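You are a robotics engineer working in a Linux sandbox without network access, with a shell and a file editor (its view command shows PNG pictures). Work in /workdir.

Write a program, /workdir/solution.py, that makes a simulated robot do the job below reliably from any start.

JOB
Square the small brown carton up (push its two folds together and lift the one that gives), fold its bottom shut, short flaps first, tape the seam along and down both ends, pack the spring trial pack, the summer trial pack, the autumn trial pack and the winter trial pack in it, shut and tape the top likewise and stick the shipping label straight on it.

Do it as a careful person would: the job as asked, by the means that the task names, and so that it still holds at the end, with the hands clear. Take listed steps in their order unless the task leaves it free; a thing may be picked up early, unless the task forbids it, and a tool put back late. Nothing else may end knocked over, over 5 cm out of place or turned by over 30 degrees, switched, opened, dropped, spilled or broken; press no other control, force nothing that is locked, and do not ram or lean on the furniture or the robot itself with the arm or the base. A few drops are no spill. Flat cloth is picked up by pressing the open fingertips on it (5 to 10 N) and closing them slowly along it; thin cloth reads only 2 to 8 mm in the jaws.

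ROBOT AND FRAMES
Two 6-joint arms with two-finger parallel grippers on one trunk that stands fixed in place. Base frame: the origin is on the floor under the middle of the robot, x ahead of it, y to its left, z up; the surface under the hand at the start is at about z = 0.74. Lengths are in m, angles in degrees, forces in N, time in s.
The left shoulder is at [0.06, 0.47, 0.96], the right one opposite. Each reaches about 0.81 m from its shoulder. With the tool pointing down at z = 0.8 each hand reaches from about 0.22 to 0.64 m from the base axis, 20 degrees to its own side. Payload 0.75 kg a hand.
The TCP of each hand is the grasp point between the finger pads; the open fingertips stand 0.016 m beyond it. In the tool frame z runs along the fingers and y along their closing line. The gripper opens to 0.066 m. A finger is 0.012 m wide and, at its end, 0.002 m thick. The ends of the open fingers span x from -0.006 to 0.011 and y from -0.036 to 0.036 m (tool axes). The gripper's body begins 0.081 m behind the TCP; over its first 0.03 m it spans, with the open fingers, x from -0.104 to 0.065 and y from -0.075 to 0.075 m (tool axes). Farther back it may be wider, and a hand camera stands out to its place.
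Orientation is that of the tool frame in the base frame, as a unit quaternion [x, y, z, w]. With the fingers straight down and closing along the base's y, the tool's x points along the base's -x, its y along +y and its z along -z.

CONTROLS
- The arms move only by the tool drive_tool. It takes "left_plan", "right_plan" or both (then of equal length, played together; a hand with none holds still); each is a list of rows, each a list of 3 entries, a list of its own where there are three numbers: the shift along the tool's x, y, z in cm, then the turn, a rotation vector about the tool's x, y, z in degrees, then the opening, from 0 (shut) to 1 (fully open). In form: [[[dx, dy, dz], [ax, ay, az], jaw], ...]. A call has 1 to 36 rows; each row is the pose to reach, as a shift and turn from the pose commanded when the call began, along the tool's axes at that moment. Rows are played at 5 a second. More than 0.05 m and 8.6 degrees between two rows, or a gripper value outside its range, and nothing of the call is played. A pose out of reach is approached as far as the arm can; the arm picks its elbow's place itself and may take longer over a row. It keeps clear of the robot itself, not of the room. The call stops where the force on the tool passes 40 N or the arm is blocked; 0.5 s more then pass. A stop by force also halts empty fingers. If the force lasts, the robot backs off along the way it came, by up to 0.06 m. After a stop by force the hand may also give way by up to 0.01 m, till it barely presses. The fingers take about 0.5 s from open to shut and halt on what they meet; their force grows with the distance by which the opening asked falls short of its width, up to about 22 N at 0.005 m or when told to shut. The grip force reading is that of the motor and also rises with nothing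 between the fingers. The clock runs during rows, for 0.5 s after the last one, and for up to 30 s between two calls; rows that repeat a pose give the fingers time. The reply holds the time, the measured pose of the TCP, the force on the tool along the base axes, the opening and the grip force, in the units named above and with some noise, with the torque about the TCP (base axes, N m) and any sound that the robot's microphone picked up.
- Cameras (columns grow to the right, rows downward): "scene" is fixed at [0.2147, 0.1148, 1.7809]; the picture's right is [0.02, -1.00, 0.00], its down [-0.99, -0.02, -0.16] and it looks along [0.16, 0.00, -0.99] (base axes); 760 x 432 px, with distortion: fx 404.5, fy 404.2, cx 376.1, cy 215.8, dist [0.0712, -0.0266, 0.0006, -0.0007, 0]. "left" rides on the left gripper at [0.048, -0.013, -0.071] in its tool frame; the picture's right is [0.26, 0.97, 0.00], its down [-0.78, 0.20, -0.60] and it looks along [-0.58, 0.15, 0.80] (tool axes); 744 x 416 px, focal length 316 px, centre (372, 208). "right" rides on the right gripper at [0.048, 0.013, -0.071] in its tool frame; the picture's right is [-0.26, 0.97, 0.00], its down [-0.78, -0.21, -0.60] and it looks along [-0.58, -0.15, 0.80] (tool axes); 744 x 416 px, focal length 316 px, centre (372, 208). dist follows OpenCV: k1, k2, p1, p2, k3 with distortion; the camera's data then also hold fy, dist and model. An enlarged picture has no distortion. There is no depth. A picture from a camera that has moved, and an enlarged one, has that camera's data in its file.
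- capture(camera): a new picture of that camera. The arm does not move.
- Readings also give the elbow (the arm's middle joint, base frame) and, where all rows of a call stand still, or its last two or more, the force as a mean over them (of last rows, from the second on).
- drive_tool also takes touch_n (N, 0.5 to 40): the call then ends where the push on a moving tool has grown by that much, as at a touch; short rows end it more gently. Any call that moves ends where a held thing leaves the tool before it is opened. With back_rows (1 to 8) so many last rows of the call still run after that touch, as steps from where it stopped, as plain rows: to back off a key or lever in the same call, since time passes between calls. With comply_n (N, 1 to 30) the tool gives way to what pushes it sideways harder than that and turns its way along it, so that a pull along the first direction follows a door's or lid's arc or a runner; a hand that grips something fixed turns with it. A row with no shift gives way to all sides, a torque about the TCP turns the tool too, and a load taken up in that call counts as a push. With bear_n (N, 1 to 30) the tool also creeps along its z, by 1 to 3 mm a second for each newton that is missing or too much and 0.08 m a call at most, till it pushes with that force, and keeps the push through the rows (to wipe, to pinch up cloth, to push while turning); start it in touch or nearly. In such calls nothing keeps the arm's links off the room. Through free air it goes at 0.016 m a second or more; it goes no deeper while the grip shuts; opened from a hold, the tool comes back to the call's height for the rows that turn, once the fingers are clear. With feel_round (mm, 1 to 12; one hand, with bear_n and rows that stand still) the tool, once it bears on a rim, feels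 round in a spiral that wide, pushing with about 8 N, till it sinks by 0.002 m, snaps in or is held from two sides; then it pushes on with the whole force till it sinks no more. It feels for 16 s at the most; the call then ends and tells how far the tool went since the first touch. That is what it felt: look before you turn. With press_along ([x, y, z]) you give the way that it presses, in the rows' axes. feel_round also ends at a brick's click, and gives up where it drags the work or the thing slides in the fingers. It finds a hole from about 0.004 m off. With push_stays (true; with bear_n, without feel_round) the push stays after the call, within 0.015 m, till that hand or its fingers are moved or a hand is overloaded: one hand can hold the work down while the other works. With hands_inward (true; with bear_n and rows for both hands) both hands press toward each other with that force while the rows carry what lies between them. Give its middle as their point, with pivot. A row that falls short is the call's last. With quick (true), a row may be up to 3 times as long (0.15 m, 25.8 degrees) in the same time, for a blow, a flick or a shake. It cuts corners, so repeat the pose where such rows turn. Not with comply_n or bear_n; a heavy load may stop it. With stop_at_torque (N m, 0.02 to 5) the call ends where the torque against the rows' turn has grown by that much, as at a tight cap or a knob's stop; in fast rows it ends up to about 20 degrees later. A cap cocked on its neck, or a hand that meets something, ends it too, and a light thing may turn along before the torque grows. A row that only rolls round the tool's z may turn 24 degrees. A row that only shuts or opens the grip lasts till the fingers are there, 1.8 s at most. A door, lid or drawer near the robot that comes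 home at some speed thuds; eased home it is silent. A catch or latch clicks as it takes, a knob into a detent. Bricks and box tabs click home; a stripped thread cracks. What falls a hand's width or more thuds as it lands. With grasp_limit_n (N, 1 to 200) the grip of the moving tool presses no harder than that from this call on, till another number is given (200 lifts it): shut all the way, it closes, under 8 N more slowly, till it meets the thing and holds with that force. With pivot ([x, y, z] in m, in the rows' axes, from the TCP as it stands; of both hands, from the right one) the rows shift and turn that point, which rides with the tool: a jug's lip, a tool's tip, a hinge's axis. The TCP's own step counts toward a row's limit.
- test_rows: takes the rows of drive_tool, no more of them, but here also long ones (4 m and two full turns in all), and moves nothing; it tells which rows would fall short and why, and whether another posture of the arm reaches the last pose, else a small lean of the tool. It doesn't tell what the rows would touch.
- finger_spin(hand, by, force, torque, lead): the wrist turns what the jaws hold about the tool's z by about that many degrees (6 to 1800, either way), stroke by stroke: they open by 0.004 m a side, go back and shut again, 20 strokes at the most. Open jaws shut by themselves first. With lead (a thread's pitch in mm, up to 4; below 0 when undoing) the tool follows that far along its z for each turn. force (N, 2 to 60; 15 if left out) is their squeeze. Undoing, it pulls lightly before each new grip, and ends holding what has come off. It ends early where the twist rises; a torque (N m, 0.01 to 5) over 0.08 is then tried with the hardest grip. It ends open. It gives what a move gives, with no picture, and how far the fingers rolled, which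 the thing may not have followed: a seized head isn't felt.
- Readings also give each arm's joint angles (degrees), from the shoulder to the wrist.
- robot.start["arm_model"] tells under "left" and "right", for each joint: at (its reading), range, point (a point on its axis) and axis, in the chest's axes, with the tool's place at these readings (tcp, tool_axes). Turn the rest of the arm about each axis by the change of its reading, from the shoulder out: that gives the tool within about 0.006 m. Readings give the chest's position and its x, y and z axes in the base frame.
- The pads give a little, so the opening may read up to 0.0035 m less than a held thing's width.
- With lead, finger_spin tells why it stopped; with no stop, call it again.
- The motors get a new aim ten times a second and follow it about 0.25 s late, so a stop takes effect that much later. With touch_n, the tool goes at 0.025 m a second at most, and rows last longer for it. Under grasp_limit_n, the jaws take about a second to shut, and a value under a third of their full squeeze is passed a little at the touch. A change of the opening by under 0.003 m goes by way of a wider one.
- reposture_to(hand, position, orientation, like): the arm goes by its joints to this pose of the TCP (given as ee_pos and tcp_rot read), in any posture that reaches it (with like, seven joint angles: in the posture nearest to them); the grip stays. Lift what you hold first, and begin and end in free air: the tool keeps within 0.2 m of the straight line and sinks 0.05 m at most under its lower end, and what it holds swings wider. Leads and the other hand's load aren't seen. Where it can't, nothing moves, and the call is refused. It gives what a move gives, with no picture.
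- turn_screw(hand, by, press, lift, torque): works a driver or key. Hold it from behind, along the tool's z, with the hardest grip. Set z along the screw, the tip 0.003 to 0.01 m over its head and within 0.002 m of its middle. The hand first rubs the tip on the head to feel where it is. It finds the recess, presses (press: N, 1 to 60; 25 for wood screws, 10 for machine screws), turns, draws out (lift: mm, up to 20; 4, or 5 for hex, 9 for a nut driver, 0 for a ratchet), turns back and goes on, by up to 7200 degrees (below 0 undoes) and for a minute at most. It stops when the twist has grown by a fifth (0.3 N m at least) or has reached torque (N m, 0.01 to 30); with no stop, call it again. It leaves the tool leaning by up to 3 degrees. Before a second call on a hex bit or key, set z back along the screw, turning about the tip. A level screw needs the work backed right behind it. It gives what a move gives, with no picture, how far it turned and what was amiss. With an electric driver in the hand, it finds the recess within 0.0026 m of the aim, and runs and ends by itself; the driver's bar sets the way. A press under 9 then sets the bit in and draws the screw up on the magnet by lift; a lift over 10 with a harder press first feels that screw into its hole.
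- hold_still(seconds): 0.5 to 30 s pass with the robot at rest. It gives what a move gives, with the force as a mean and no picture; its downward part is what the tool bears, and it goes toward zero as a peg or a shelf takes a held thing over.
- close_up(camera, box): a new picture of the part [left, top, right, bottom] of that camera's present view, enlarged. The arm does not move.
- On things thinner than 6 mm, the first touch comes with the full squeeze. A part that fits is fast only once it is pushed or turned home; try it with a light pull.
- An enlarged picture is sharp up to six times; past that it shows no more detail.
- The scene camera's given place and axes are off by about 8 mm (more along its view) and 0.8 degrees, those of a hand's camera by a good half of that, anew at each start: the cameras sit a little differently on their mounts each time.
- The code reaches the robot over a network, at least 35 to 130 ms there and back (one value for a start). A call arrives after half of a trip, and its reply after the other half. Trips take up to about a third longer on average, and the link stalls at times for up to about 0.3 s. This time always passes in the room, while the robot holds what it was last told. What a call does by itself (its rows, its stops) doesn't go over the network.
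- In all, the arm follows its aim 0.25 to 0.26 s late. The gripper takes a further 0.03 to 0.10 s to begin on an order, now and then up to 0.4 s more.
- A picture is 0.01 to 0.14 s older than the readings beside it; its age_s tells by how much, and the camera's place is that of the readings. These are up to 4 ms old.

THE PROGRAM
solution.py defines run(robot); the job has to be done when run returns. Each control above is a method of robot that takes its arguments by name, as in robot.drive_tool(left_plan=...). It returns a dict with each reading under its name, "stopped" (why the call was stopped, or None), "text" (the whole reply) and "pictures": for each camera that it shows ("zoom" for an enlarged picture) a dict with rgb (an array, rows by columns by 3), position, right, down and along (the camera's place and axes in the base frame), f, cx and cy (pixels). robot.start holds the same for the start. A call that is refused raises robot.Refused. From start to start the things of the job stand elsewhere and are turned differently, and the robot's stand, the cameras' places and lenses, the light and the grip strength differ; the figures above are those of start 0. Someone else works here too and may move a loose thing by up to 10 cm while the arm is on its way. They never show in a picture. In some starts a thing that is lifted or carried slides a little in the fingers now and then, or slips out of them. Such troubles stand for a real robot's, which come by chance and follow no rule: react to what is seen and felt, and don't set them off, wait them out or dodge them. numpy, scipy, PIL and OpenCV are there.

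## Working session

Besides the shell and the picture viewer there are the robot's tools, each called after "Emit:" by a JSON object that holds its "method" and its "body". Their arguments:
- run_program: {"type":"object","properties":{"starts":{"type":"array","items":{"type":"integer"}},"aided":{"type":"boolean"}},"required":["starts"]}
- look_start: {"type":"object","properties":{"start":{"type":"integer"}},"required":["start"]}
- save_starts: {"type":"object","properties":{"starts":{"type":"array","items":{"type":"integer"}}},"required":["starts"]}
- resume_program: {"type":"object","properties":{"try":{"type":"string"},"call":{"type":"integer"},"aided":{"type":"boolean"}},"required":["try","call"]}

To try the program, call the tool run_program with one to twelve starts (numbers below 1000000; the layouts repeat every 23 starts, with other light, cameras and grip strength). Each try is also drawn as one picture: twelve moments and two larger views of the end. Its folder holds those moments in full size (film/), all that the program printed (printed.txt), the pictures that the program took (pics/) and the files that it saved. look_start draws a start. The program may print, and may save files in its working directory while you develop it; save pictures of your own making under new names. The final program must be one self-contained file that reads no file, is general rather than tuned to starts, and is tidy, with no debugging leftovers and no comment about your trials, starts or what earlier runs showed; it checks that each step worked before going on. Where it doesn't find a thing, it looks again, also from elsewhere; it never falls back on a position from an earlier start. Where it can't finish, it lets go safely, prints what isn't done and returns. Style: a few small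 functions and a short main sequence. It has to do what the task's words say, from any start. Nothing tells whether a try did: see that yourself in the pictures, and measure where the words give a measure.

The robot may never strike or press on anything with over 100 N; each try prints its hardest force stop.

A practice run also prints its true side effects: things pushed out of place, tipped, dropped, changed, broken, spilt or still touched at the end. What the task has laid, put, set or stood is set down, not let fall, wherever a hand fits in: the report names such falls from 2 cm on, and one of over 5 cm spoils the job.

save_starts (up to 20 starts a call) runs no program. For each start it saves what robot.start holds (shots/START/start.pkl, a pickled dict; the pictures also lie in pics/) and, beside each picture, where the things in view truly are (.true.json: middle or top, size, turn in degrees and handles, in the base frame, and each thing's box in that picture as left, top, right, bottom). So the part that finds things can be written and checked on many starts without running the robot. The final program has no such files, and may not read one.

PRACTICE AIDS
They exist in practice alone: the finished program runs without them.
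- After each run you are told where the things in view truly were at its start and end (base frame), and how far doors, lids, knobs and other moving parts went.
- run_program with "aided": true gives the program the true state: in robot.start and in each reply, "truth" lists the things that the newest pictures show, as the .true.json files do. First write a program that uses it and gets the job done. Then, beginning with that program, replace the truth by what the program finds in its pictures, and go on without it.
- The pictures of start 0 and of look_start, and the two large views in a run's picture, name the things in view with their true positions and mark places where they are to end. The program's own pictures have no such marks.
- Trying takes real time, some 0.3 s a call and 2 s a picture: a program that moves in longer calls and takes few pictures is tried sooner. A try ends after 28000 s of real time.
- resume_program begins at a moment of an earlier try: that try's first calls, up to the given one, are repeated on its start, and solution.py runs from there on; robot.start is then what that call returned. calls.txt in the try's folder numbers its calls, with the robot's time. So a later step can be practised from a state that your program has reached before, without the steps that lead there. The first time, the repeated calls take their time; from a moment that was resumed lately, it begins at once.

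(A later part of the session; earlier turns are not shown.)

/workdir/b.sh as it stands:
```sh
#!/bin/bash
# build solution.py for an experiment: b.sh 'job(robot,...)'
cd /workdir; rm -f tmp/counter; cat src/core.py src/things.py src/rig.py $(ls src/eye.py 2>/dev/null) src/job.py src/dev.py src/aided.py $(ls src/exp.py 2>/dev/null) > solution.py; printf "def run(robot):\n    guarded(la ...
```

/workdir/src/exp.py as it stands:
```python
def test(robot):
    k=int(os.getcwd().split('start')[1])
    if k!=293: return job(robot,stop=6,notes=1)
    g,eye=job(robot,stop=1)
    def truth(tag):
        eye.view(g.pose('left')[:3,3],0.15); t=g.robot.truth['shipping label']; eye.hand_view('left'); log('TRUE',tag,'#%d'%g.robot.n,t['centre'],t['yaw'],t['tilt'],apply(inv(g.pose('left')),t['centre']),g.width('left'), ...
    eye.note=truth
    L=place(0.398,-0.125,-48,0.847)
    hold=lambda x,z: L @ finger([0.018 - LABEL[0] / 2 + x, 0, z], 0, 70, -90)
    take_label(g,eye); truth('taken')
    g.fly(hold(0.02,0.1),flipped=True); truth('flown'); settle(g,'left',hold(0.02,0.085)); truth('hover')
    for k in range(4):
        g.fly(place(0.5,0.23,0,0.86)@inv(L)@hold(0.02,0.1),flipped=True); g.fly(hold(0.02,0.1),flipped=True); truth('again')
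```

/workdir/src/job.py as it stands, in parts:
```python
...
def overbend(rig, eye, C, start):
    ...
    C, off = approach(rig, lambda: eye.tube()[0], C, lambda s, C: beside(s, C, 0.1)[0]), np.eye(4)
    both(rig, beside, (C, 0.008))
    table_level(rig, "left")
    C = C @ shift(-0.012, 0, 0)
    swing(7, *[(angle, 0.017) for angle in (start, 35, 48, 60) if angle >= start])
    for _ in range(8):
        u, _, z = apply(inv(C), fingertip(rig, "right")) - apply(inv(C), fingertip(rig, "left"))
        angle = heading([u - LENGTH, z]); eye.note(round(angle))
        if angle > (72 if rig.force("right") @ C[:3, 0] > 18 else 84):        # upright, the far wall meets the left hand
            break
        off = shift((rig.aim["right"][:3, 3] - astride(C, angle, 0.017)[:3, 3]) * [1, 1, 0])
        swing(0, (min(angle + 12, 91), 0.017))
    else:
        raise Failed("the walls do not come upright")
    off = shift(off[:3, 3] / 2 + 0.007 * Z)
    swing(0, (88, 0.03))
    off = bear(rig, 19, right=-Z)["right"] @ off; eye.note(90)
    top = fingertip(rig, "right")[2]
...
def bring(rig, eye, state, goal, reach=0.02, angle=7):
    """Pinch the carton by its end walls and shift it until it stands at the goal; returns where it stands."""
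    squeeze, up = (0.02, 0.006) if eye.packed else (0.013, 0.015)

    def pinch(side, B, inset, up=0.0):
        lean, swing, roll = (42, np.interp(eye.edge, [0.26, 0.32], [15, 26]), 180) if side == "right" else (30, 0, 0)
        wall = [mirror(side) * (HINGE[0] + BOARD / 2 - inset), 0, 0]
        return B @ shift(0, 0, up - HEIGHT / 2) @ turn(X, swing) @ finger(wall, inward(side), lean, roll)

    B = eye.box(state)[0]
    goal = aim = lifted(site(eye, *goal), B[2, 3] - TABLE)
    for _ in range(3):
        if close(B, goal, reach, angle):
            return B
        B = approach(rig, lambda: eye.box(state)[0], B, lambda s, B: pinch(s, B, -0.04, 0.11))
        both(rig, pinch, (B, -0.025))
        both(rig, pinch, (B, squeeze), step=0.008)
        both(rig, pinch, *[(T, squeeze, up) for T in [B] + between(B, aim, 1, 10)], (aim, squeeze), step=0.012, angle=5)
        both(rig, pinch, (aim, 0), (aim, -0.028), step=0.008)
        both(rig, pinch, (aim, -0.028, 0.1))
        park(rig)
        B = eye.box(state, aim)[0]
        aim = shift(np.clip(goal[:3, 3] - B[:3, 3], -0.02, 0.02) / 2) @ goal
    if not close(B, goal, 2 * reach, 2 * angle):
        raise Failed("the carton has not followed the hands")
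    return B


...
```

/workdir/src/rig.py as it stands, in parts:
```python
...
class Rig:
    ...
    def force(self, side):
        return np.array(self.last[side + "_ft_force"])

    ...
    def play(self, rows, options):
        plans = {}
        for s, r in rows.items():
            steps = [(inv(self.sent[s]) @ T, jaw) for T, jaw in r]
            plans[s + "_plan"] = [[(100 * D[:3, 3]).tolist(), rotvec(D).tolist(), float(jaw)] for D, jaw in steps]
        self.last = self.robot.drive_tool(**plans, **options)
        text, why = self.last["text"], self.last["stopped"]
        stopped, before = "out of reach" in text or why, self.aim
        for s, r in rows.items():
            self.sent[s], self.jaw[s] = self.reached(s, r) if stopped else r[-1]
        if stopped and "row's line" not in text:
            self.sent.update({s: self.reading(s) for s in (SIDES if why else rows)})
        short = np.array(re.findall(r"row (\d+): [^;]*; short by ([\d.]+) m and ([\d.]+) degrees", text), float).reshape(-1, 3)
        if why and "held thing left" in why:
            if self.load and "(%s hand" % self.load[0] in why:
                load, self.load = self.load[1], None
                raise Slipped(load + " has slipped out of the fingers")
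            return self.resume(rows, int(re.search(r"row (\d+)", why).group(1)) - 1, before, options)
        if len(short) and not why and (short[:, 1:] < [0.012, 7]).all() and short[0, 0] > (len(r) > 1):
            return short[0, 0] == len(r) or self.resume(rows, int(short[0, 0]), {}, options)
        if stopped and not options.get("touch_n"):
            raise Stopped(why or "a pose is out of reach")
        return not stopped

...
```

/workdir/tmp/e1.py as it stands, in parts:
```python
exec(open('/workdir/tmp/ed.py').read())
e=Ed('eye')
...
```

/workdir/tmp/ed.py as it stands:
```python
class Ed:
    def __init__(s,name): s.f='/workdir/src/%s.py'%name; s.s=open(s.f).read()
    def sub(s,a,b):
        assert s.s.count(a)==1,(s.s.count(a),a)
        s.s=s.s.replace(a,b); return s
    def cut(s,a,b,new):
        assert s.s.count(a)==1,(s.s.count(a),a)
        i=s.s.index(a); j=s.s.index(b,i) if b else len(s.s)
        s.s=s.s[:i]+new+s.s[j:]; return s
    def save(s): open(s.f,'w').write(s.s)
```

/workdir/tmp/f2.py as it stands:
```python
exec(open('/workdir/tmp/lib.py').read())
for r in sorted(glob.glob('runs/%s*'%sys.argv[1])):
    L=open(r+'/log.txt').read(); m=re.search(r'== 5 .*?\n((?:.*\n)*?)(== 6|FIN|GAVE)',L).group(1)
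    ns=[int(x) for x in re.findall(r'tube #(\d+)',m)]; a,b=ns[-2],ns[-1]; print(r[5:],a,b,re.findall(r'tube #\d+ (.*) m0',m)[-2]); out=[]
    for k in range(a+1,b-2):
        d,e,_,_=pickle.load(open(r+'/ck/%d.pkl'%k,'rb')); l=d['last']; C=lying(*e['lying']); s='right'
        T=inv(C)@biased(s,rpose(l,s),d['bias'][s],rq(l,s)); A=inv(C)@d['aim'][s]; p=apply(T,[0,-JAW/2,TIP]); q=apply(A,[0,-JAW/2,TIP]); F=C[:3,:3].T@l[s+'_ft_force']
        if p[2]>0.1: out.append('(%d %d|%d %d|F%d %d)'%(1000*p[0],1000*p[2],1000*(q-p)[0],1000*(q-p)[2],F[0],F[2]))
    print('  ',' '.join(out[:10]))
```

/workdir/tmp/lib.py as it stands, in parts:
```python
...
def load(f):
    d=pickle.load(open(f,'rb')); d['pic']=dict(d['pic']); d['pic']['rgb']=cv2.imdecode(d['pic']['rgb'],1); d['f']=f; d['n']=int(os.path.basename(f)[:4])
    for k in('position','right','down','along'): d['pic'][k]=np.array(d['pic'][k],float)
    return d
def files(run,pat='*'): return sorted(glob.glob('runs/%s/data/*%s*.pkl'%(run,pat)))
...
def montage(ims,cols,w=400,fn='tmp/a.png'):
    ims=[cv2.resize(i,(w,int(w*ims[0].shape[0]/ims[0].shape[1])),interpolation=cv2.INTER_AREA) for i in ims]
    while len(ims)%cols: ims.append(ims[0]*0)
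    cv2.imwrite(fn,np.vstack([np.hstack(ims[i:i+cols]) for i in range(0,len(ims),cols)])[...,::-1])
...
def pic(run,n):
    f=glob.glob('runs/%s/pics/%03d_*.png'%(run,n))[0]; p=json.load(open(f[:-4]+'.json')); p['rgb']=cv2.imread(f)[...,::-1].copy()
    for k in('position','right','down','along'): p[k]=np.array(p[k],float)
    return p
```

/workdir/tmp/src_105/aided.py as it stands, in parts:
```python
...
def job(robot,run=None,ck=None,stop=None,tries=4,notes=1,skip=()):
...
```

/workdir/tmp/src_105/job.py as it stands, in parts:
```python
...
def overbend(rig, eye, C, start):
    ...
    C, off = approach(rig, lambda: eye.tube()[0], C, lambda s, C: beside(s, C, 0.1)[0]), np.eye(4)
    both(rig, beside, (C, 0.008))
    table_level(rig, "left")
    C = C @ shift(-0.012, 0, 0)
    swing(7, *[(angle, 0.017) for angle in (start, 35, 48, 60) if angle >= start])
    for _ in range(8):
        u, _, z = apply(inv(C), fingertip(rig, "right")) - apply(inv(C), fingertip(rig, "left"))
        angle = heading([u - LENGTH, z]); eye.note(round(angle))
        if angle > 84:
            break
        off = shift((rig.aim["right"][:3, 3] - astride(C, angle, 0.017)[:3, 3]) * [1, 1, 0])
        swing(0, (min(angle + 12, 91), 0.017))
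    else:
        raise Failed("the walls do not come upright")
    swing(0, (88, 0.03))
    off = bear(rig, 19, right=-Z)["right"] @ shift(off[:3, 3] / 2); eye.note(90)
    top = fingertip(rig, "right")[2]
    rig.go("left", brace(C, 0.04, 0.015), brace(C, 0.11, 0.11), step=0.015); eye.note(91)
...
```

Emit:
{"method": "run_program", "body": {"starts": [293,296,277], "aided": true}}

```text
start 293: the program ran to its end; ended at 125 s after 51 calls; force stops 0; side effects: none; picture: runs/106_start293/film.png
truly, at the start (base frame, m): small brown carton middle [0.45, -0.045, 0.742], turned -90.0 degrees; spring trial pack middle [0.491, 0.368, 0.76], turned -33.0 degrees; small brown carton inside top [0.405, -0.045, 0.818], turned -90.0 degrees; summer trial pack middle [0.389, 0.096, 0.76], turned 90.0 degrees; autumn trial pack middle [0.331, 0.26, 0.76], turned -12.0 degrees; winter trial pack middle [0.502, 0.12, 0.76], turned -88.0 degrees; shipping label middle [0.605, 0.23, 0.815], turned -90.0 degrees; small brown carton front bottom flap middle [0.361, -0.045, 0.742], turned to 0.0 degrees (shut 90.0, open 0.0); small brown carton left bottom flap middle [0.365, -0.01, 0.748], turned to 0.0 degrees (shut 90.0, open 0.0); small brown carton back bottom flap middle [0.361, -0.195, 0.751], turned to 0.0 degrees (shut 90.0, open 0.0); small brown carton left wall middle [0.45, -0.01, 0.748], turned to 2.0 degrees (shut 90.0, open 0.0); small brown carton back wall middle [0.45, -0.195, 0.751], turned to 178.0 degrees (shut 90.0, open 0.0); small brown carton left top flap middle [0.535, -0.01, 0.748], turned to 0.0 degrees (shut 90.0, open 0.0); small brown carton front top flap middle [0.539, -0.045, 0.742], turned to 0.0 degrees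 (shut 90.0, open 0.0); small brown carton back top flap middle [0.539, -0.195, 0.751], turned to 0.0 degrees (shut 90.0, open 0.0); label feeder middle [0.631, 0.23, 0.777], turned -90.0 degrees
truly, at the end (base frame, m): small brown carton middle [0.45, -0.045, 0.742], turned -90.0 degrees; spring trial pack middle [0.491, 0.368, 0.76], turned -33.0 degrees; small brown carton inside top [0.405, -0.045, 0.818], turned -90.0 degrees; summer trial pack middle [0.389, 0.096, 0.76], turned 90.0 degrees; autumn trial pack middle [0.331, 0.26, 0.76], turned -12.0 degrees; winter trial pack middle [0.502, 0.12, 0.76], turned -88.0 degrees; shipping label middle [0.605, 0.23, 0.815], turned -90.0 degrees; red tape gun middle [0.464, -0.476, 0.769], turned 10.0 degrees; small brown carton right bottom flap middle [0.365, -0.23, 0.744], turned to -0.0 degrees (shut 90.0, open 0.0); small brown carton back bottom flap middle [0.361, -0.195, 0.751], turned to 0.0 degrees (shut 90.0, open 0.0); small brown carton right wall middle [0.45, -0.23, 0.744], turned to 2.0 degrees (shut 90.0, open 0.0); small brown carton back wall middle [0.45, -0.195, 0.751], turned to 178.0 degrees (shut 90.0, open 0.0)
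truly, parts that move: small brown carton front bottom flap turns from 90 (shut) to 0 (open) degrees: 0 at the start, 0 to 0 on the way, 0 at the end; small brown carton left bottom flap turns from 90 (shut) to 0 (open) degrees: 0 at the start, 0 to 0 on the way, 0 at the end; small brown carton back bottom flap turns from 90 (shut) to 0 (open) degrees: 0 at the start, 0 to 0 on the way, 0 at the end; small brown carton left wall turns from 90 (shut) to 0 (open) degrees: 2 at the start, 2 to 2 on the way, 2 at the end; small brown carton back wall turns from 90 (shut) to 0 (open) degrees: 178 at the start, 178 to 178 on the way, 178 at the end; small brown carton left top flap turns from 90 (shut) to 0 (open) degrees: 0 at the start, 0 to 0 on the way, 0 at the end; small brown carton front top flap turns from 90 (shut) to 0 (open) degrees: 0 at the start, 0 to 0 on the way, 0 at the end; small brown carton back top flap turns from 90 (shut) to 0 (open) degrees: 0 at the start, 0 to 0 on the way, 0 at the end

start 296: the program ran to its end; ended at 380 s after 246 calls; force stops 0; side effects: none; picture: runs/106_start296/film.png
truly, at the start (base frame, m): small brown carton middle [0.4, -0.045, 0.742], turned -90.0 degrees; spring trial pack middle [0.305, 0.27, 0.76], turned -88.0 degrees; small brown carton inside top [0.355, -0.045, 0.818], turned -90.0 degrees; summer trial pack middle [0.377, 0.191, 0.76], turned -106.0 degrees; autumn trial pack middle [0.43, 0.27, 0.76], turned -91.0 degrees; winter trial pack middle [0.441, 0.348, 0.76], turned 96.0 degrees; shipping label middle [0.555, 0.23, 0.815], turned -90.0 degrees; small brown carton left bottom flap middle [0.315, -0.01, 0.748], turned to 0.0 degrees (shut 90.0, open 0.0);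 small brown carton front bottom flap middle [0.311, -0.045, 0.742], turned to 0.0 degrees (shut 90.0, open 0.0); small brown carton left wall middle [0.4, -0.01, 0.748], turned to 2.0 degrees (shut 90.0, open 0.0); small brown carton back bottom flap middle [0.311, -0.195, 0.751], turned to 0.0 degrees (shut 90.0, open 0.0); small brown carton left top flap middle [0.485, -0.01, 0.748], turned to 0.0 degrees (shut 90.0, open 0.0); small brown carton back wall middle [0.4, -0.195, 0.751], turned to 178.0 degrees (shut 90.0, open 0.0); small brown carton front top flap middle [0.489, -0.045, 0.742], turned to 0.0 degrees (shut 90.0, open 0.0); small brown carton back top flap middle [0.489, -0.195, 0.751], turned to 0.0 degrees (shut 90.0, open 0.0); label feeder middle [0.581, 0.23, 0.777], turned -90.0 degrees
truly, at the end (base frame, m): small brown carton middle [0.405, -0.064, 0.742], turned -89.0 degrees; spring trial pack middle [0.305, 0.27, 0.76], turned -88.0 degrees; summer trial pack middle [0.291, 0.38, 0.76], turned -120.0 degrees; autumn trial pack middle [0.43, 0.27, 0.76], turned -91.0 degrees; winter trial pack middle [0.441, 0.348, 0.76], turned 96.0 degrees; shipping label middle [0.555, 0.23, 0.815], turned -90.0 degrees; red tape gun middle [0.414, -0.476, 0.769], turned 10.0 degrees; small brown carton right bottom flap middle [0.323, -0.183, 0.818], turned to 0.0 degrees (shut 90.0, open 0.0); small brown carton left bottom flap middle [0.318, 0.041, 0.819], turned to 0.0 degrees (shut 90.0, open 0.0); small brown carton right wall middle [0.408, -0.181, 0.818], turned to 85.4 degrees (shut 90.0, open 0.0)
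truly, parts that move: small brown carton left bottom flap turns from 90 (shut) to 0 (open) degrees: 0 at the start, 0 to 0 on the way, 0 at the end; small brown carton front bottom flap turns from 90 (shut) to 0 (open) degrees: 0 at the start, 0 to 1.1 on the way, 1.1 at the end; small brown carton left wall turns from 90 (shut) to 0 (open) degrees: 2 at the start, 2 to 135 on the way, 85.4 at the end; small brown carton back bottom flap turns from 90 (shut) to 0 (open) degrees: 0 at the start, 0 to 0 on the way, 0 at the end; small brown carton left top flap turns from 90 (shut) to 0 (open) degrees: 0 at the start, -0.1 to 7.5 on the way, 1.2 at the end; small brown carton back wall turns from 90 (shut) to 0 (open) degrees: 178 at the start, 45 to 178 on the way, 94.6 at the end; small brown carton front top flap turns from 90 (shut) to 0 (open) degrees: 0 at the start, 0 to 1.1 on the way, 0.3 at the end; small brown carton back top flap turns from 90 (shut) to 0 (open) degrees: 0 at the start, 0 to 0 on the way, 0 at the end
square up: the carton has sprung back

start 277: the program ran to its end; ended at 307 s after 179 calls; force stops 0; side effects: none; picture: runs/106_start277/film.png
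truly, at the start (base frame, m): small brown carton middle [0.471, -0.083, 0.742], turned -66.0 degrees; spring trial pack middle [0.389, 0.313, 0.76], turned -138.0 degrees; small brown carton inside top [0.43, -0.101, 0.818], turned -66.0 degrees; summer trial pack middle [0.411, 0.158, 0.76], turned 133.0 degrees; autumn trial pack middle [0.486, 0.291, 0.76], turned -173.0 degrees; winter trial pack middle [0.525, 0.174, 0.76], turned -89.0 degrees; shipping label middle [0.652, 0.165, 0.815], turned -118.0 degrees; small brown carton left bottom flap middle [0.379, -0.085, 0.748], turned to 0.0 degrees (shut 90.0, open 0.0); small brown carton front bottom flap middle [0.389, -0.119, 0.742], turned to 0.0 degrees (shut 90.0, open 0.0); small brown carton left wall middle [0.456, -0.051, 0.748], turned to 2.0 degrees (shut 90.0, open 0.0); small brown carton left top flap middle [0.534, -0.017, 0.748], turned to 0.0 degrees (shut 90.0, open 0.0); small brown carton back bottom flap middle [0.449, -0.256, 0.751], turned to 0.0 degrees (shut 90.0, open 0.0); small brown carton front top flap middle [0.552, -0.047, 0.742], turned to 0.0 degrees (shut 90.0, open 0.0); small brown carton back wall middle [0.531, -0.22, 0.751], turned to 178.0 degrees (shut 90.0, open 0.0); small brown carton back top flap middle [0.612, -0.184, 0.751], turned to 0.0 degrees (shut 90.0, open 0.0); label feeder middle [0.675, 0.153, 0.777], turned -118.0 degrees
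truly, at the end (base frame, m): small brown carton middle [0.438, -0.068, 0.742], turned -85.0 degrees; spring trial pack middle [0.389, 0.313, 0.76], turned -138.0 degrees; summer trial pack middle [0.533, 0.422, 0.76], turned 90.0 degrees; autumn trial pack middle [0.486, 0.291, 0.76], turned -173.0 degrees; winter trial pack middle [0.596, 0.323, 0.76], turned -89.0 degrees; shipping label middle [0.652, 0.165, 0.815], turned -118.0 degrees; small brown carton right bottom flap middle [0.363, -0.193, 0.818], turned to 0.0 degrees (shut 90.0, open 0.0); small brown carton right wall middle [0.448, -0.186, 0.818], turned to 85.1 degrees (shut 90.0, open 0.0); small brown carton back bottom flap middle [0.351, -0.088, 0.895], turned to 0.0 degrees (shut 90.0, open 0.0); small brown carton back wall middle [0.439, -0.081, 0.895], turned to 94.9 degrees (shut 90.0, open 0.0); small brown carton right top flap middle [0.532, -0.179, 0.818], turned to -0.0 degrees (shut 90.0, open 0.0); red tape gun middle [0.598, -0.488, 0.769], turned 23.0 degrees
truly, parts that move: small brown carton left bottom flap turns from 90 (shut) to 0 (open) degrees: 0 at the start, 0 to 0 on the way, 0 at the end; small brown carton front bottom flap turns from 90 (shut) to 0 (open) degrees: 0 at the start, 0 to 0.7 on the way, 0.7 at the end; small brown carton left wall turns from 90 (shut) to 0 (open) degrees: 2 at the start, 2 to 135 on the way, 85.1 at the end; small brown carton left top flap turns from 90 (shut) to 0 (open) degrees: 0 at the start, 0 to 0.5 on the way, 0.5 at the end; small brown carton back bottom flap turns from 90 (shut) to 0 (open) degrees: 0 at the start, 0 to 0 on the way, 0 at the end; small brown carton front top flap turns from 90 (shut) to 0 (open) degrees: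 0 at the start, 0 to 1.3 on the way, 1.2 at the end; small brown carton back wall turns from 90 (shut) to 0 (open) degrees: 178 at the start, 45 to 178 on the way, 94.9 at the end; small brown carton back top flap turns from 90 (shut) to 0 (open) degrees: 0 at the start, 0 to 0 on the way, 0 at the end
```

```bash
cd /workdir; tail -8 runs/106_start293/log.txt | cut -c1-400; grep -h 'bias\|cal\|trim' runs/106_start296/log.txt; sed -n '/== 5/,$p' runs/106_start296/log.txt | grep -v '   in ' | cut -c1-200; sed -n '/== 5/,$p' runs/106_start277/log.txt | tail -22 | cut -c1-200; python3 tmp/f2.py 106_start296;  python3 tmp/f2.py 106_start277
```

```text
  tube #44 0.452 -0.039 -89 a1 true a2 err (2 6 0.8) m0.97 0.8s
  trim left [0.0166 0.0062 3.7246] 0.978633463382721
  bias left [-1.5 -0.1  0.2  2.9  0.6 -3.7]
  tube #48 0.452 -0.039 -89 a0 true a2 err (2 6 0.7) m0.97 0.3s
  trim right [-0.0011  0.0013  1.5255] 0.9778500199317932
  bias right [ 1.5 -0.1  0.2 -2.5 -2.   1.5]
FINISHED call 51 t 125.4
CRASH AttributeError("Can't get local object 'test.<locals>.truth'") snap:1974 < call:1948 < look:357 < view:583 < search:605 < label:915 < watch:2062 < label:2072
== 0 getting the bearings call 1 t 0.0
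  cal lllllllllrrrrrrrrr [0.4 0.3 1.7 0.1 0.3 0.1 0.4 0.7 1.5 0.1 0.4 0.3 0.4 1.  1.1 0.3 0.4 0.1] sure 0.83
  trim left [-0.0017 -0.007  -2.0518] 0.9623821377754211
  bias left [-0.2  0.  -0.3  0.6  0.6  2.1]
  trim right [-0.0022  0.0037  0.9148] 0.9794939756393433
  bias right [ 0.8 -0.3 -0.7 -2.5  1.6  0.9]
== 1 making room call 51 t 129.5
== 2 making room call 54 t 129.5
== 3 making room call 74 t 158.2
== 4 making room call 77 t 158.2
== 5 squaring the carton up call 80 t 158.2
FINISHED call 246 t 379.4
== 5 squaring the carton up call 80 t 158.2
  tube #82 0.399 -0.045 -90 a5 true a2 err (-1 -0 -0.1) m0.98 1.1s
  tube #84 0.399 -0.045 -90 a0 true a2 err (-1 0 -0.0) m0.97 1.2s
  tube #86 0.399 -0.046 -90 a4 true a2 err (-1 -1 0.1) m0.98 0.3s
{'left': np.float64(0.002148330699698775), 'right': np.float64(0.004930717172702659)}
h 0.002535840944556722 [-0.0195 -0.0133  0.0028] [-0.0033  0.0046  0.0012]
    0 #101 2 0.401 -0.040 -90 [ 5 18  8] [ -2 -18   1]
span 0.37313926055530156 0.00441107325475687
    21 #103 18 0.396 -0.045 -89 [-2 23  6] [ -1 -17  -1]
    22 #105 20 0.389 -0.051 -87 [-1 13  7] [  2 -13   1]
      force 7
    32 #107 28 0.389 -0.051 -87 [-6 18 10] [ 3 -9  2]
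      force 4.2
    44 #109 40 0.391 -0.053 -87 [-12  26  18] [ 4 -7  3]
      force 3.4
    56 #111 49 0.394 -0.054 -87 [-7 24 20] [ -2 -12   8]
      force 3.8
    68 #113 70 0.396 -0.060 -88 [0 8 7] [-3 -4  2]
      force 0.3
    80 #115 87 0.392 -0.067 -87 [1 4 0] [-4 -5  2]
      force 2.3
  tube #120 0.391 -0.065 -87 a33 true a30 err (-1 -2 0.0) m0.98 1.1s
  tube #122 0.391 -0.065 -87 a32 true a30 err (-1 -2 0.2) m0.98 0.2s
    55 #128 56 0.395 -0.050 -87 [-1  0 12] [ 1 -8  4]
    62 #130 63 0.398 -0.049 -85 [-2  3 14] [ -2 -15   8]
    73 #132 72 0.402 -0.049 -83 [-3  5 15] [ -3 -18  11]
    90 #136 77 0.406 -0.047 -82 [-4  7 16] [ -1 -20  18]
    91 #138 49 0.392 0.037 -88 [ 4 -2 -2] [ 0 -1  2]
    104 #140 48 0.390 0.073 -89 [ 3 -2 -3] [-3 -2  0]
    sunk 0.018124237523102882
    116 #143 47 0.388 0.102 -89 [ 2 -1 -2] [-3 -4  2]
    sunk 0.03634935241313775
  tube #147 0.389 0.101 -88 a32 true a30 err (-1 -1 0.2) m0.98 1.2s
PRINT square up: the carton has sprung back
  tube #155 0.389 0.101 -88 a32 true a30 err (-1 -1 0.2) m0.98 1.1s
  tube #157 0.390 0.102 -88 a32 true a30 err (-0 -0 0.2) m0.98 1.2s
  tube #159 0.389 0.102 -88 a31 true a30 err (-1 0 0.5) m0.98 0.2s
  tube #168 0.406 -0.039 -96 a6 true a3 err (-0 -1 0.1) m0.99 1.4s
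  tube #170 0.406 -0.038 -96 a5 true a3 err (-0 -0 0.1) m0.98 0.3s
  tube #177 0.400 -0.048 -92 a4 true a3 err (-1 -0 0.4) m0.98 1.3s
  tube #178 0.400 -0.049 -91 a5 true a3 err (-1 -1 0.5) m0.98 0.3s
  tube #180 0.400 -0.049 -92 a5 true a3 err (-1 -1 0.3) m0.99 1.8s
  tube #182 0.400 -0.049 -92 a6 true a3 err (-1 -1 0.5) m0.98 0.3s
{'left': np.float64(0.001779279034587633), 'right': np.float64(0.004757707972662062)}
h 0.0028227818261247206 [-0.0143 -0.0123  0.0018] [-0.0022  0.0065  0.001 ]
    0 #196 2 0.402 -0.046 -92 [ 7 15  8] [ -4 -17   1]
span 0.37327706612892547 0.004908664946300545
    21 #198 19 0.401 -0.047 -92 [-1 22  5] [ -1 -15   1]
    22 #200 21 0.393 -0.054 -89 [ 0 12  7] [  2 -12   2]
      force 7
    32 #202 29 0.392 -0.054 -89 [-5 15  9] [  1 -10   2]
      force 5.1
    44 #204 40 0.394 -0.055 -89 [-11  23  18] [ 2 -6  4]
      force 4.2
    56 #206 50 0.397 -0.056 -89 [-6 24 17] [ -4 -13  10]
      force 5.1
    68 #208 71 0.399 -0.064 -90 [0 8 6] [-4 -3  2]
      force 1.2
    80 #210 86 0.397 -0.068 -90 [2 5 4] [-3 -5  1]
      force 3.9
  tube #215 0.396 -0.069 -90 a33 true a31 err (-0 -2 0.4) m0.98 1.2s
  tube #217 0.396 -0.070 -90 a33 true a31 err (-0 -3 0.3) m0.98 0.3s
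    53 #220 55 0.401 -0.050 -89 [-5  7  7] [-3 -7  3]
    61 #222 62 0.405 -0.049 -88 [-6  8 10] [ -5 -14   8]
    69 #224 69 0.411 -0.046 -87 [-6 10 11] [ -3 -18   9]
    80 #226 81 0.414 -0.044 -86 [-6 11 10] [ -2 -18  14]
    87 #228 92 0.417 -0.043 -87 [-8 15  8] [ -7 -23  14]
    90 #232 91 0.417 -0.043 -88 [-2 10 10] [ 4 -4 17]
    91 #234 91 0.417 -0.043 -88 [ 3 -2 -3] [ 6 -3 17]
    104 #236 109 0.410 -0.041 -88 [ 3 -3 -2] [ 2  0 12]
    sunk 0.008038442706823079
    116 #239 131 0.400 -0.055 -89 [ 4 -2 -3] [-2 -3  3]
    sunk 0.03564171466883537
    124 #242 135 0.403 -0.050 -90 [ 4  0 -1] [ -6 -11  19]
    sunk 0.04362698445810931
  tube #246 0.406 -0.065 -89 a85 true a85 err (1 -1 0.3) m0.98 0.7s
FINISHED call 246 t 379.4
      force 4.1
    56 #139 48 0.434 -0.072 -87 [-4 17 16] [ -4 -13   7]
      force 3.2
    68 #141 67 0.436 -0.075 -87 [0 8 6] [-3 -4  1]
      force -0.5
    80 #143 85 0.433 -0.080 -88 [1 5 3] [-5 -4  2]
      force 2.0
  tube #148 0.429 -0.084 -87 a35 true a30 err (-5 -5 -0.1) m0.98 1.2s
  tube #150 0.429 -0.084 -87 a34 true a30 err (-5 -5 -0.1) m0.98 0.3s
    57 #156 58 0.438 -0.066 -87 [-1  2 12] [ 0 -6  0]
    67 #158 66 0.442 -0.064 -85 [-1  2 13] [ -2 -10   4]
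    85 #160 89 0.437 -0.066 -86 [-2  1 12] [-4 -5  0]
    90 #165 94 0.439 -0.069 -86 [-1  2 10] [-1 -7 17]
    91 #167 94 0.439 -0.067 -86 [ 4 -4 -2] [ 3 -2 13]
    104 #169 112 0.438 -0.067 -86 [ 3 -2 -2] [-1 -2  7]
    sunk 0.010513943850840923
    116 #172 130 0.434 -0.073 -86 [ 4 -2 -2] [-3 -2  4]
    sunk 0.03500787922826121
    124 #175 135 0.436 -0.069 -86 [ 2 -2 -2] [-6 -8 16]
    sunk 0.04414497250914218
  tube #179 0.433 -0.067 -86 a83 true a85 err (-38 16 -20.2) m0.96 1.2s
FINISHED call 179 t 305.8
106_start296 217 246 0.396 -0.070 -90 a33 true a31 err (-0 -3 0.3)
   (163 103|-13 10|F6 3) (163 103|-13 10|F6 3) (148 114|-23 3|F13 7) (148 114|-23 3|F13 7) (131 125|-31 0|F18 9) (131 125|-31 0|F18 9) (105 133|-31 -2|F17 13) (105 133|-31 -2|F17 13) (85 132|-37 0|F22 13) (85 132|-37 0|F22 13)
106_start277 150 179 0.429 -0.084 -87 a34 true a30 err (-5 -5 -0.1)
   (160 107|-13 6|F5 0) (160 107|-13 6|F5 0) (142 122|-21 1|F9 4) (142 122|-21 1|F9 4) (104 133|-8 -3|F4 0) (104 133|-8 -3|F4 0) (95 128|-6 -1|F5 1) (94 127|-3 -8|F6 11) (94 126|-2 -13|F7 16) (94 126|-1 -15|F7 16)
```

```bash
cd /workdir; cat > tmp/e.py <<'EOF'
exec(open('/workdir/tmp/ed.py').read())
Ed('job').sub('''        if angle > (72 if rig.force("right") @ C[:3, 0] > 18 else 84):        # upright, the far wall meets the left hand
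''','''        if angle > 84:
''').save()
Ed('exp').sub("    if k!=293: return job(robot,stop=6,notes=1)\n","").sub('eye.note=truth','Seen.note=lambda s,tag: truth(tag)').sub('range(4)','range(3)').save()
EOF
python3 tmp/e.py; ./b.sh 'test(robot)'
```

```text
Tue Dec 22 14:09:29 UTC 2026
```

Emit:
{"method": "run_program", "body": {"starts": [293,291], "aided": true}}

```text
start 293: the program ran to its end; ended at 166 s after 83 calls; force stops 0; side effects: tc label is still touched; picture: runs/107_start293/film.png
truly, at the start (base frame, m): small brown carton middle [0.45, -0.045, 0.742], turned -90.0 degrees; spring trial pack middle [0.491, 0.368, 0.76], turned -33.0 degrees; small brown carton inside top [0.405, -0.045, 0.818], turned -90.0 degrees; summer trial pack middle [0.389, 0.096, 0.76], turned 90.0 degrees; autumn trial pack middle [0.331, 0.26, 0.76], turned -12.0 degrees; winter trial pack middle [0.502, 0.12, 0.76], turned -88.0 degrees; shipping label middle [0.605, 0.23, 0.815], turned -90.0 degrees; small brown carton front bottom flap middle [0.361, -0.045, 0.742], turned to 0.0 degrees (shut 90.0, open 0.0); small brown carton left bottom flap middle [0.365, -0.01, 0.748], turned to 0.0 degrees (shut 90.0, open 0.0); small brown carton back bottom flap middle [0.361, -0.195, 0.751], turned to 0.0 degrees (shut 90.0, open 0.0); small brown carton left wall middle [0.45, -0.01, 0.748], turned to 2.0 degrees (shut 90.0, open 0.0); small brown carton back wall middle [0.45, -0.195, 0.751], turned to 178.0 degrees (shut 90.0, open 0.0); small brown carton left top flap middle [0.535, -0.01, 0.748], turned to 0.0 degrees (shut 90.0, open 0.0); small brown carton front top flap middle [0.539, -0.045, 0.742], turned to 0.0 degrees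 (shut 90.0, open 0.0); small brown carton back top flap middle [0.539, -0.195, 0.751], turned to 0.0 degrees (shut 90.0, open 0.0); label feeder middle [0.631, 0.23, 0.777], turned -90.0 degrees
truly, at the end (base frame, m): small brown carton middle [0.45, -0.045, 0.742], turned -90.0 degrees; spring trial pack middle [0.491, 0.368, 0.76], turned -33.0 degrees; small brown carton inside top [0.405, -0.045, 0.818], turned -90.0 degrees; summer trial pack middle [0.389, 0.096, 0.76], turned 90.0 degrees; autumn trial pack middle [0.331, 0.26, 0.76], turned -12.0 degrees; winter trial pack middle [0.502, 0.12, 0.76], turned -88.0 degrees; shipping label middle [0.403, -0.137, 0.914], turned -138.0 degrees; small brown carton front bottom flap middle [0.361, -0.045, 0.742], turned to 0.0 degrees (shut 90.0, open 0.0); small brown carton left bottom flap middle [0.365, -0.01, 0.748], turned to 0.0 degrees (shut 90.0, open 0.0); small brown carton back bottom flap middle [0.361, -0.195, 0.751], turned to 0.0 degrees (shut 90.0, open 0.0); small brown carton left wall middle [0.45, -0.01, 0.748], turned to 2.0 degrees (shut 90.0, open 0.0); small brown carton back wall middle [0.45, -0.195, 0.751], turned to 178.0 degrees (shut 90.0, open 0.0); small brown carton right bottom flap middle [0.365, -0.23, 0.744], turned to -0.0 degrees (shut 90.0, open 0.0); small brown carton right wall middle [0.45, -0.23, 0.744], turned to 2.0 degrees (shut 90.0, open 0.0); small brown carton front top flap middle [0.539, -0.045, 0.742], turned to 0.0 degrees (shut 90.0, open 0.0); small brown carton left top flap middle [0.535, -0.01, 0.748], turned to 0.0 degrees (shut 90.0, open 0.0)
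truly, parts that move: small brown carton front bottom flap turns from 90 (shut) to 0 (open) degrees: 0 at the start, 0 to 0 on the way, 0 at the end; small brown carton left bottom flap turns from 90 (shut) to 0 (open) degrees: 0 at the start, 0 to 0 on the way, 0 at the end; small brown carton back bottom flap turns from 90 (shut) to 0 (open) degrees: 0 at the start, 0 to 0 on the way, 0 at the end; small brown carton left wall turns from 90 (shut) to 0 (open) degrees: 2 at the start, 2 to 2 on the way, 2 at the end; small brown carton back wall turns from 90 (shut) to 0 (open) degrees: 178 at the start, 178 to 178 on the way, 178 at the end; small brown carton left top flap turns from 90 (shut) to 0 (open) degrees: 0 at the start, 0 to 0 on the way, 0 at the end; small brown carton front top flap turns from 90 (shut) to 0 (open) degrees: 0 at the start, 0 to 0 on the way, 0 at the end; small brown carton back top flap turns from 90 (shut) to 0 (open) degrees: 0 at the start, 0 to 0 on the way, 0 at the end

start 291: the program ran to its end; ended at 159 s after 86 calls; force stops 0; side effects: tc label is still touched; picture: runs/107_start291/film.png
truly, at the start (base frame, m): small brown carton middle [0.459, -0.066, 0.742], turned -104.0 degrees; spring trial pack middle [0.283, 0.343, 0.76], turned -18.0 degrees; small brown carton inside top [0.416, -0.055, 0.818], turned -104.0 degrees; summer trial pack middle [0.338, 0.151, 0.76], turned -15.0 degrees; autumn trial pack middle [0.476, 0.328, 0.76], turned -133.0 degrees; winter trial pack middle [0.464, 0.158, 0.76], turned -41.0 degrees; shipping label middle [0.617, 0.159, 0.815], turned -76.0 degrees; small brown carton left bottom flap middle [0.385, -0.011, 0.748], turned to 0.0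 degrees (shut 90.0, open 0.0); small brown carton front bottom flap middle [0.373, -0.044, 0.742], turned to 0.0 degrees (shut 90.0, open 0.0); small brown carton back bottom flap middle [0.336, -0.189, 0.751], turned to 0.0 degrees (shut 90.0, open 0.0); small brown carton left wall middle [0.468, -0.032, 0.748], turned to 2.0 degrees (shut 90.0, open 0.0); small brown carton back wall middle [0.422, -0.211, 0.751], turned to 178.0 degrees (shut 90.0, open 0.0); label feeder middle [0.642, 0.165, 0.777], turned -76.0 degrees; small brown carton left top flap middle [0.55, -0.053, 0.748], turned to 0.0 degrees (shut 90.0, open 0.0); small brown carton front top flap middle [0.545, -0.088, 0.742], turned to 0.0 degrees (shut 90.0, open 0.0); small brown carton back top flap middle [0.508, -0.233, 0.751], turned to 0.0 degrees (shut 90.0, open 0.0)
truly, at the end (base frame, m): small brown carton middle [0.459, -0.066, 0.742], turned -104.0 degrees; spring trial pack middle [0.283, 0.343, 0.76], turned -18.0 degrees; small brown carton inside top [0.416, -0.055, 0.818], turned -104.0 degrees; summer trial pack middle [0.338, 0.151, 0.76], turned -15.0 degrees; autumn trial pack middle [0.476, 0.328, 0.76], turned -133.0 degrees; winter trial pack middle [0.47, 0.161, 0.76], turned -40.0 degrees; shipping label middle [0.409, -0.136, 0.914], turned -138.0 degrees; small brown carton front bottom flap middle [0.373, -0.044, 0.742], turned to 0.0 degrees (shut 90.0, open 0.0); small brown carton left bottom flap middle [0.385, -0.011, 0.748], turned to 0.0 degrees (shut 90.0, open 0.0); small brown carton back bottom flap middle [0.336, -0.189, 0.751], turned to 0.0 degrees (shut 90.0, open 0.0); small brown carton left wall middle [0.468, -0.032, 0.748], turned to 2.0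 degrees (shut 90.0, open 0.0); small brown carton back wall middle [0.422, -0.211, 0.751], turned to 178.0 degrees (shut 90.0, open 0.0); small brown carton right bottom flap middle [0.331, -0.224, 0.744], turned to -0.0 degrees (shut 90.0, open 0.0); small brown carton right wall middle [0.414, -0.245, 0.744], turned to 2.0 degrees (shut 90.0, open 0.0); small brown carton front top flap middle [0.545, -0.088, 0.742], turned to 0.0 degrees (shut 90.0, open 0.0); small brown carton left top flap middle [0.55, -0.053, 0.748], turned to 0.0 degrees (shut 90.0, open 0.0)
truly, parts that move: small brown carton left bottom flap turns from 90 (shut) to 0 (open) degrees: 0 at the start, 0 to 0 on the way, 0 at the end; small brown carton front bottom flap turns from 90 (shut) to 0 (open) degrees: 0 at the start, 0 to 0 on the way, 0 at the end; small brown carton back bottom flap turns from 90 (shut) to 0 (open) degrees: 0 at the start, 0 to 0 on the way, 0 at the end; small brown carton left wall turns from 90 (shut) to 0 (open) degrees: 2 at the start, 2 to 2 on the way, 2 at the end; small brown carton back wall turns from 90 (shut) to 0 (open) degrees: 178 at the start, 178 to 178 on the way, 178 at the end; small brown carton left top flap turns from 90 (shut) to 0 (open) degrees: 0 at the start, 0 to 0 on the way, 0 at the end; small brown carton front top flap turns from 90 (shut) to 0 (open) degrees: 0 at the start, 0 to 0 on the way, 0 at the end; small brown carton back top flap turns from 90 (shut) to 0 (open) degrees: 0 at the start, 0 to 0 on the way, 0 at the end
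```

```bash
cd /workdir; for s in 293 291; do sed -n '/FINISHED/,$p' runs/107_start$s/log.txt | cut -c1-220; done; sed -n '52,75p' runs/107_start293/calls.txt | tr '\n' ';' | sed 's/drive_tool/d/g; s/ s / /g'; cat > tmp/p2.py <<'EOF'
exec(open('/workdir/tmp/lib.py').read())
ims=[]
for r in ('107_start293','107_start291'):
    fs=files(r,'truth'); ims+=[load(f)['pic']['rgb'] for f in [fs[k] for k in (0,1,3,6,7)]]
    ims.append(pic('105_start293',651 if '293' in r else 680)['rgb'])
montage(ims,3,520)
EOF
python3 tmp/p2.py
```

```text
FINISHED call 51 t 127.8
  label match 0.75
  label #53 0.603 0.235 1 err (-2 5 0.7) m0.75 0.4s
  label match 0.75
  label #57 0.603 0.235 1 err (-2 5 0.7) m0.75 0.5s
TRUE pinched #62 [0.606, 0.23, 0.821] -89.0 0 [ 0.0042 -0.0143  0.0538] 0.0 30.8 [ 39.9  40.1 110.6  48.6 -50.6  70.2]
TRUE taken #65 [0.471, 0.235, 0.942] -89.0 34 [0.0017 0.0093 0.0565] 0.0 30.8 [ 55.2   4.9 130.6  76.6 -51.8  45.2]
TRUE flown #68 [0.405, -0.133, 0.913] -138.0 35 [0.0038 0.0094 0.0551] 0.0 31.2 [ 67.5  33.8  89.1  56.1 -20.6  42.7]
TRUE hover #71 [0.406, -0.138, 0.91] -138.0 35 [0.0028 0.0084 0.0555] 0.0 31.3 [ 67.5  34.9  88.4  52.9 -21.   45.9]
TRUE again #75 [0.402, -0.136, 0.913] -138.0 35 [0.004  0.0092 0.0563] 0.0 31.2 [ 67.9  33.8  89.   56.5 -21.   42.7]
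TRUE again #79 [0.404, -0.134, 0.916] -138.0 35 [0.003  0.0085 0.0561] 0.0 30.4 [ 67.7  33.4  89.   57.8 -20.3  41.5]
TRUE again #83 [0.403, -0.136, 0.914] -138.0 36 [0.0031 0.0087 0.0563] 0.0 31.2 [ 67.9  33.8  88.7  57.8 -20.7  41.4]
FINISHED call 51 t 118.4
  label match 0.94
  label #53 0.611 0.161 14 err (-6 2 0.1) m0.94 0.4s
  label match 0.94
  label #57 0.611 0.161 14 err (-6 2 0.1) m0.94 0.5s
TRUE pinched #65 [0.619, 0.159, 0.823] -76.0 5 [ 0.0026 -0.0162  0.0605] 0.0 32.8 [ 51.2  50.5  82.9  82.5 -58.1  38. ]
TRUE taken #68 [0.486, 0.133, 0.95] -76.0 34 [0.0001 0.0062 0.0601] 0.0 32.9 [ 66.   26.2  95.2  97.6 -70.9  24.6]
TRUE flown #71 [0.409, -0.134, 0.914] -138.0 36 [0.0009 0.0057 0.058 ] 0.0 32.4 [ 67.9  33.8  88.6  55.2 -21.2  36.4]
TRUE hover #74 [0.409, -0.139, 0.912] -139.0 35 [-0.      0.0053  0.0579] 0.0 33.3 [ 67.9  34.8  87.9  51.9 -21.1  39.5]
TRUE again #78 [0.408, -0.134, 0.914] -138.0 35 [-0.0003  0.0048  0.0584] 0.0 33.0 [ 68.2  33.7  88.9  54.9 -21.4  36.9]
TRUE again #82 [0.408, -0.136, 0.915] -138.0 36 [0.     0.0055 0.0594] 0.0 32.7 [ 68.   33.6  88.5  55.8 -20.6  35.7]
TRUE again #86 [0.409, -0.136, 0.914] -138.0 35 [0.0003 0.0052 0.0597] 0.0 33.1 [ 68.   33.8  88.7  54.5 -21.   37.1]
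52 128.1 capture;53 128.4 close_up;54 132.0 reposture_to;55 133.4 d;56 133.5 capture;57 133.8 close_up;58 135.3 d;59 136.2 d;60 138.6 d;61 138.8 close_up;62 139.0 capture;63 144.9 d;64 145.0 close_up;65 145.2 capture;66 148.0 d;67 148.1 close_up;68 148.3 capture;69 149.4 d;70 149.5 close_up;71 149.7 capture;72 152.5 d;73 155.0 d;74 155.1 close_up;75 155.3 capture;
```

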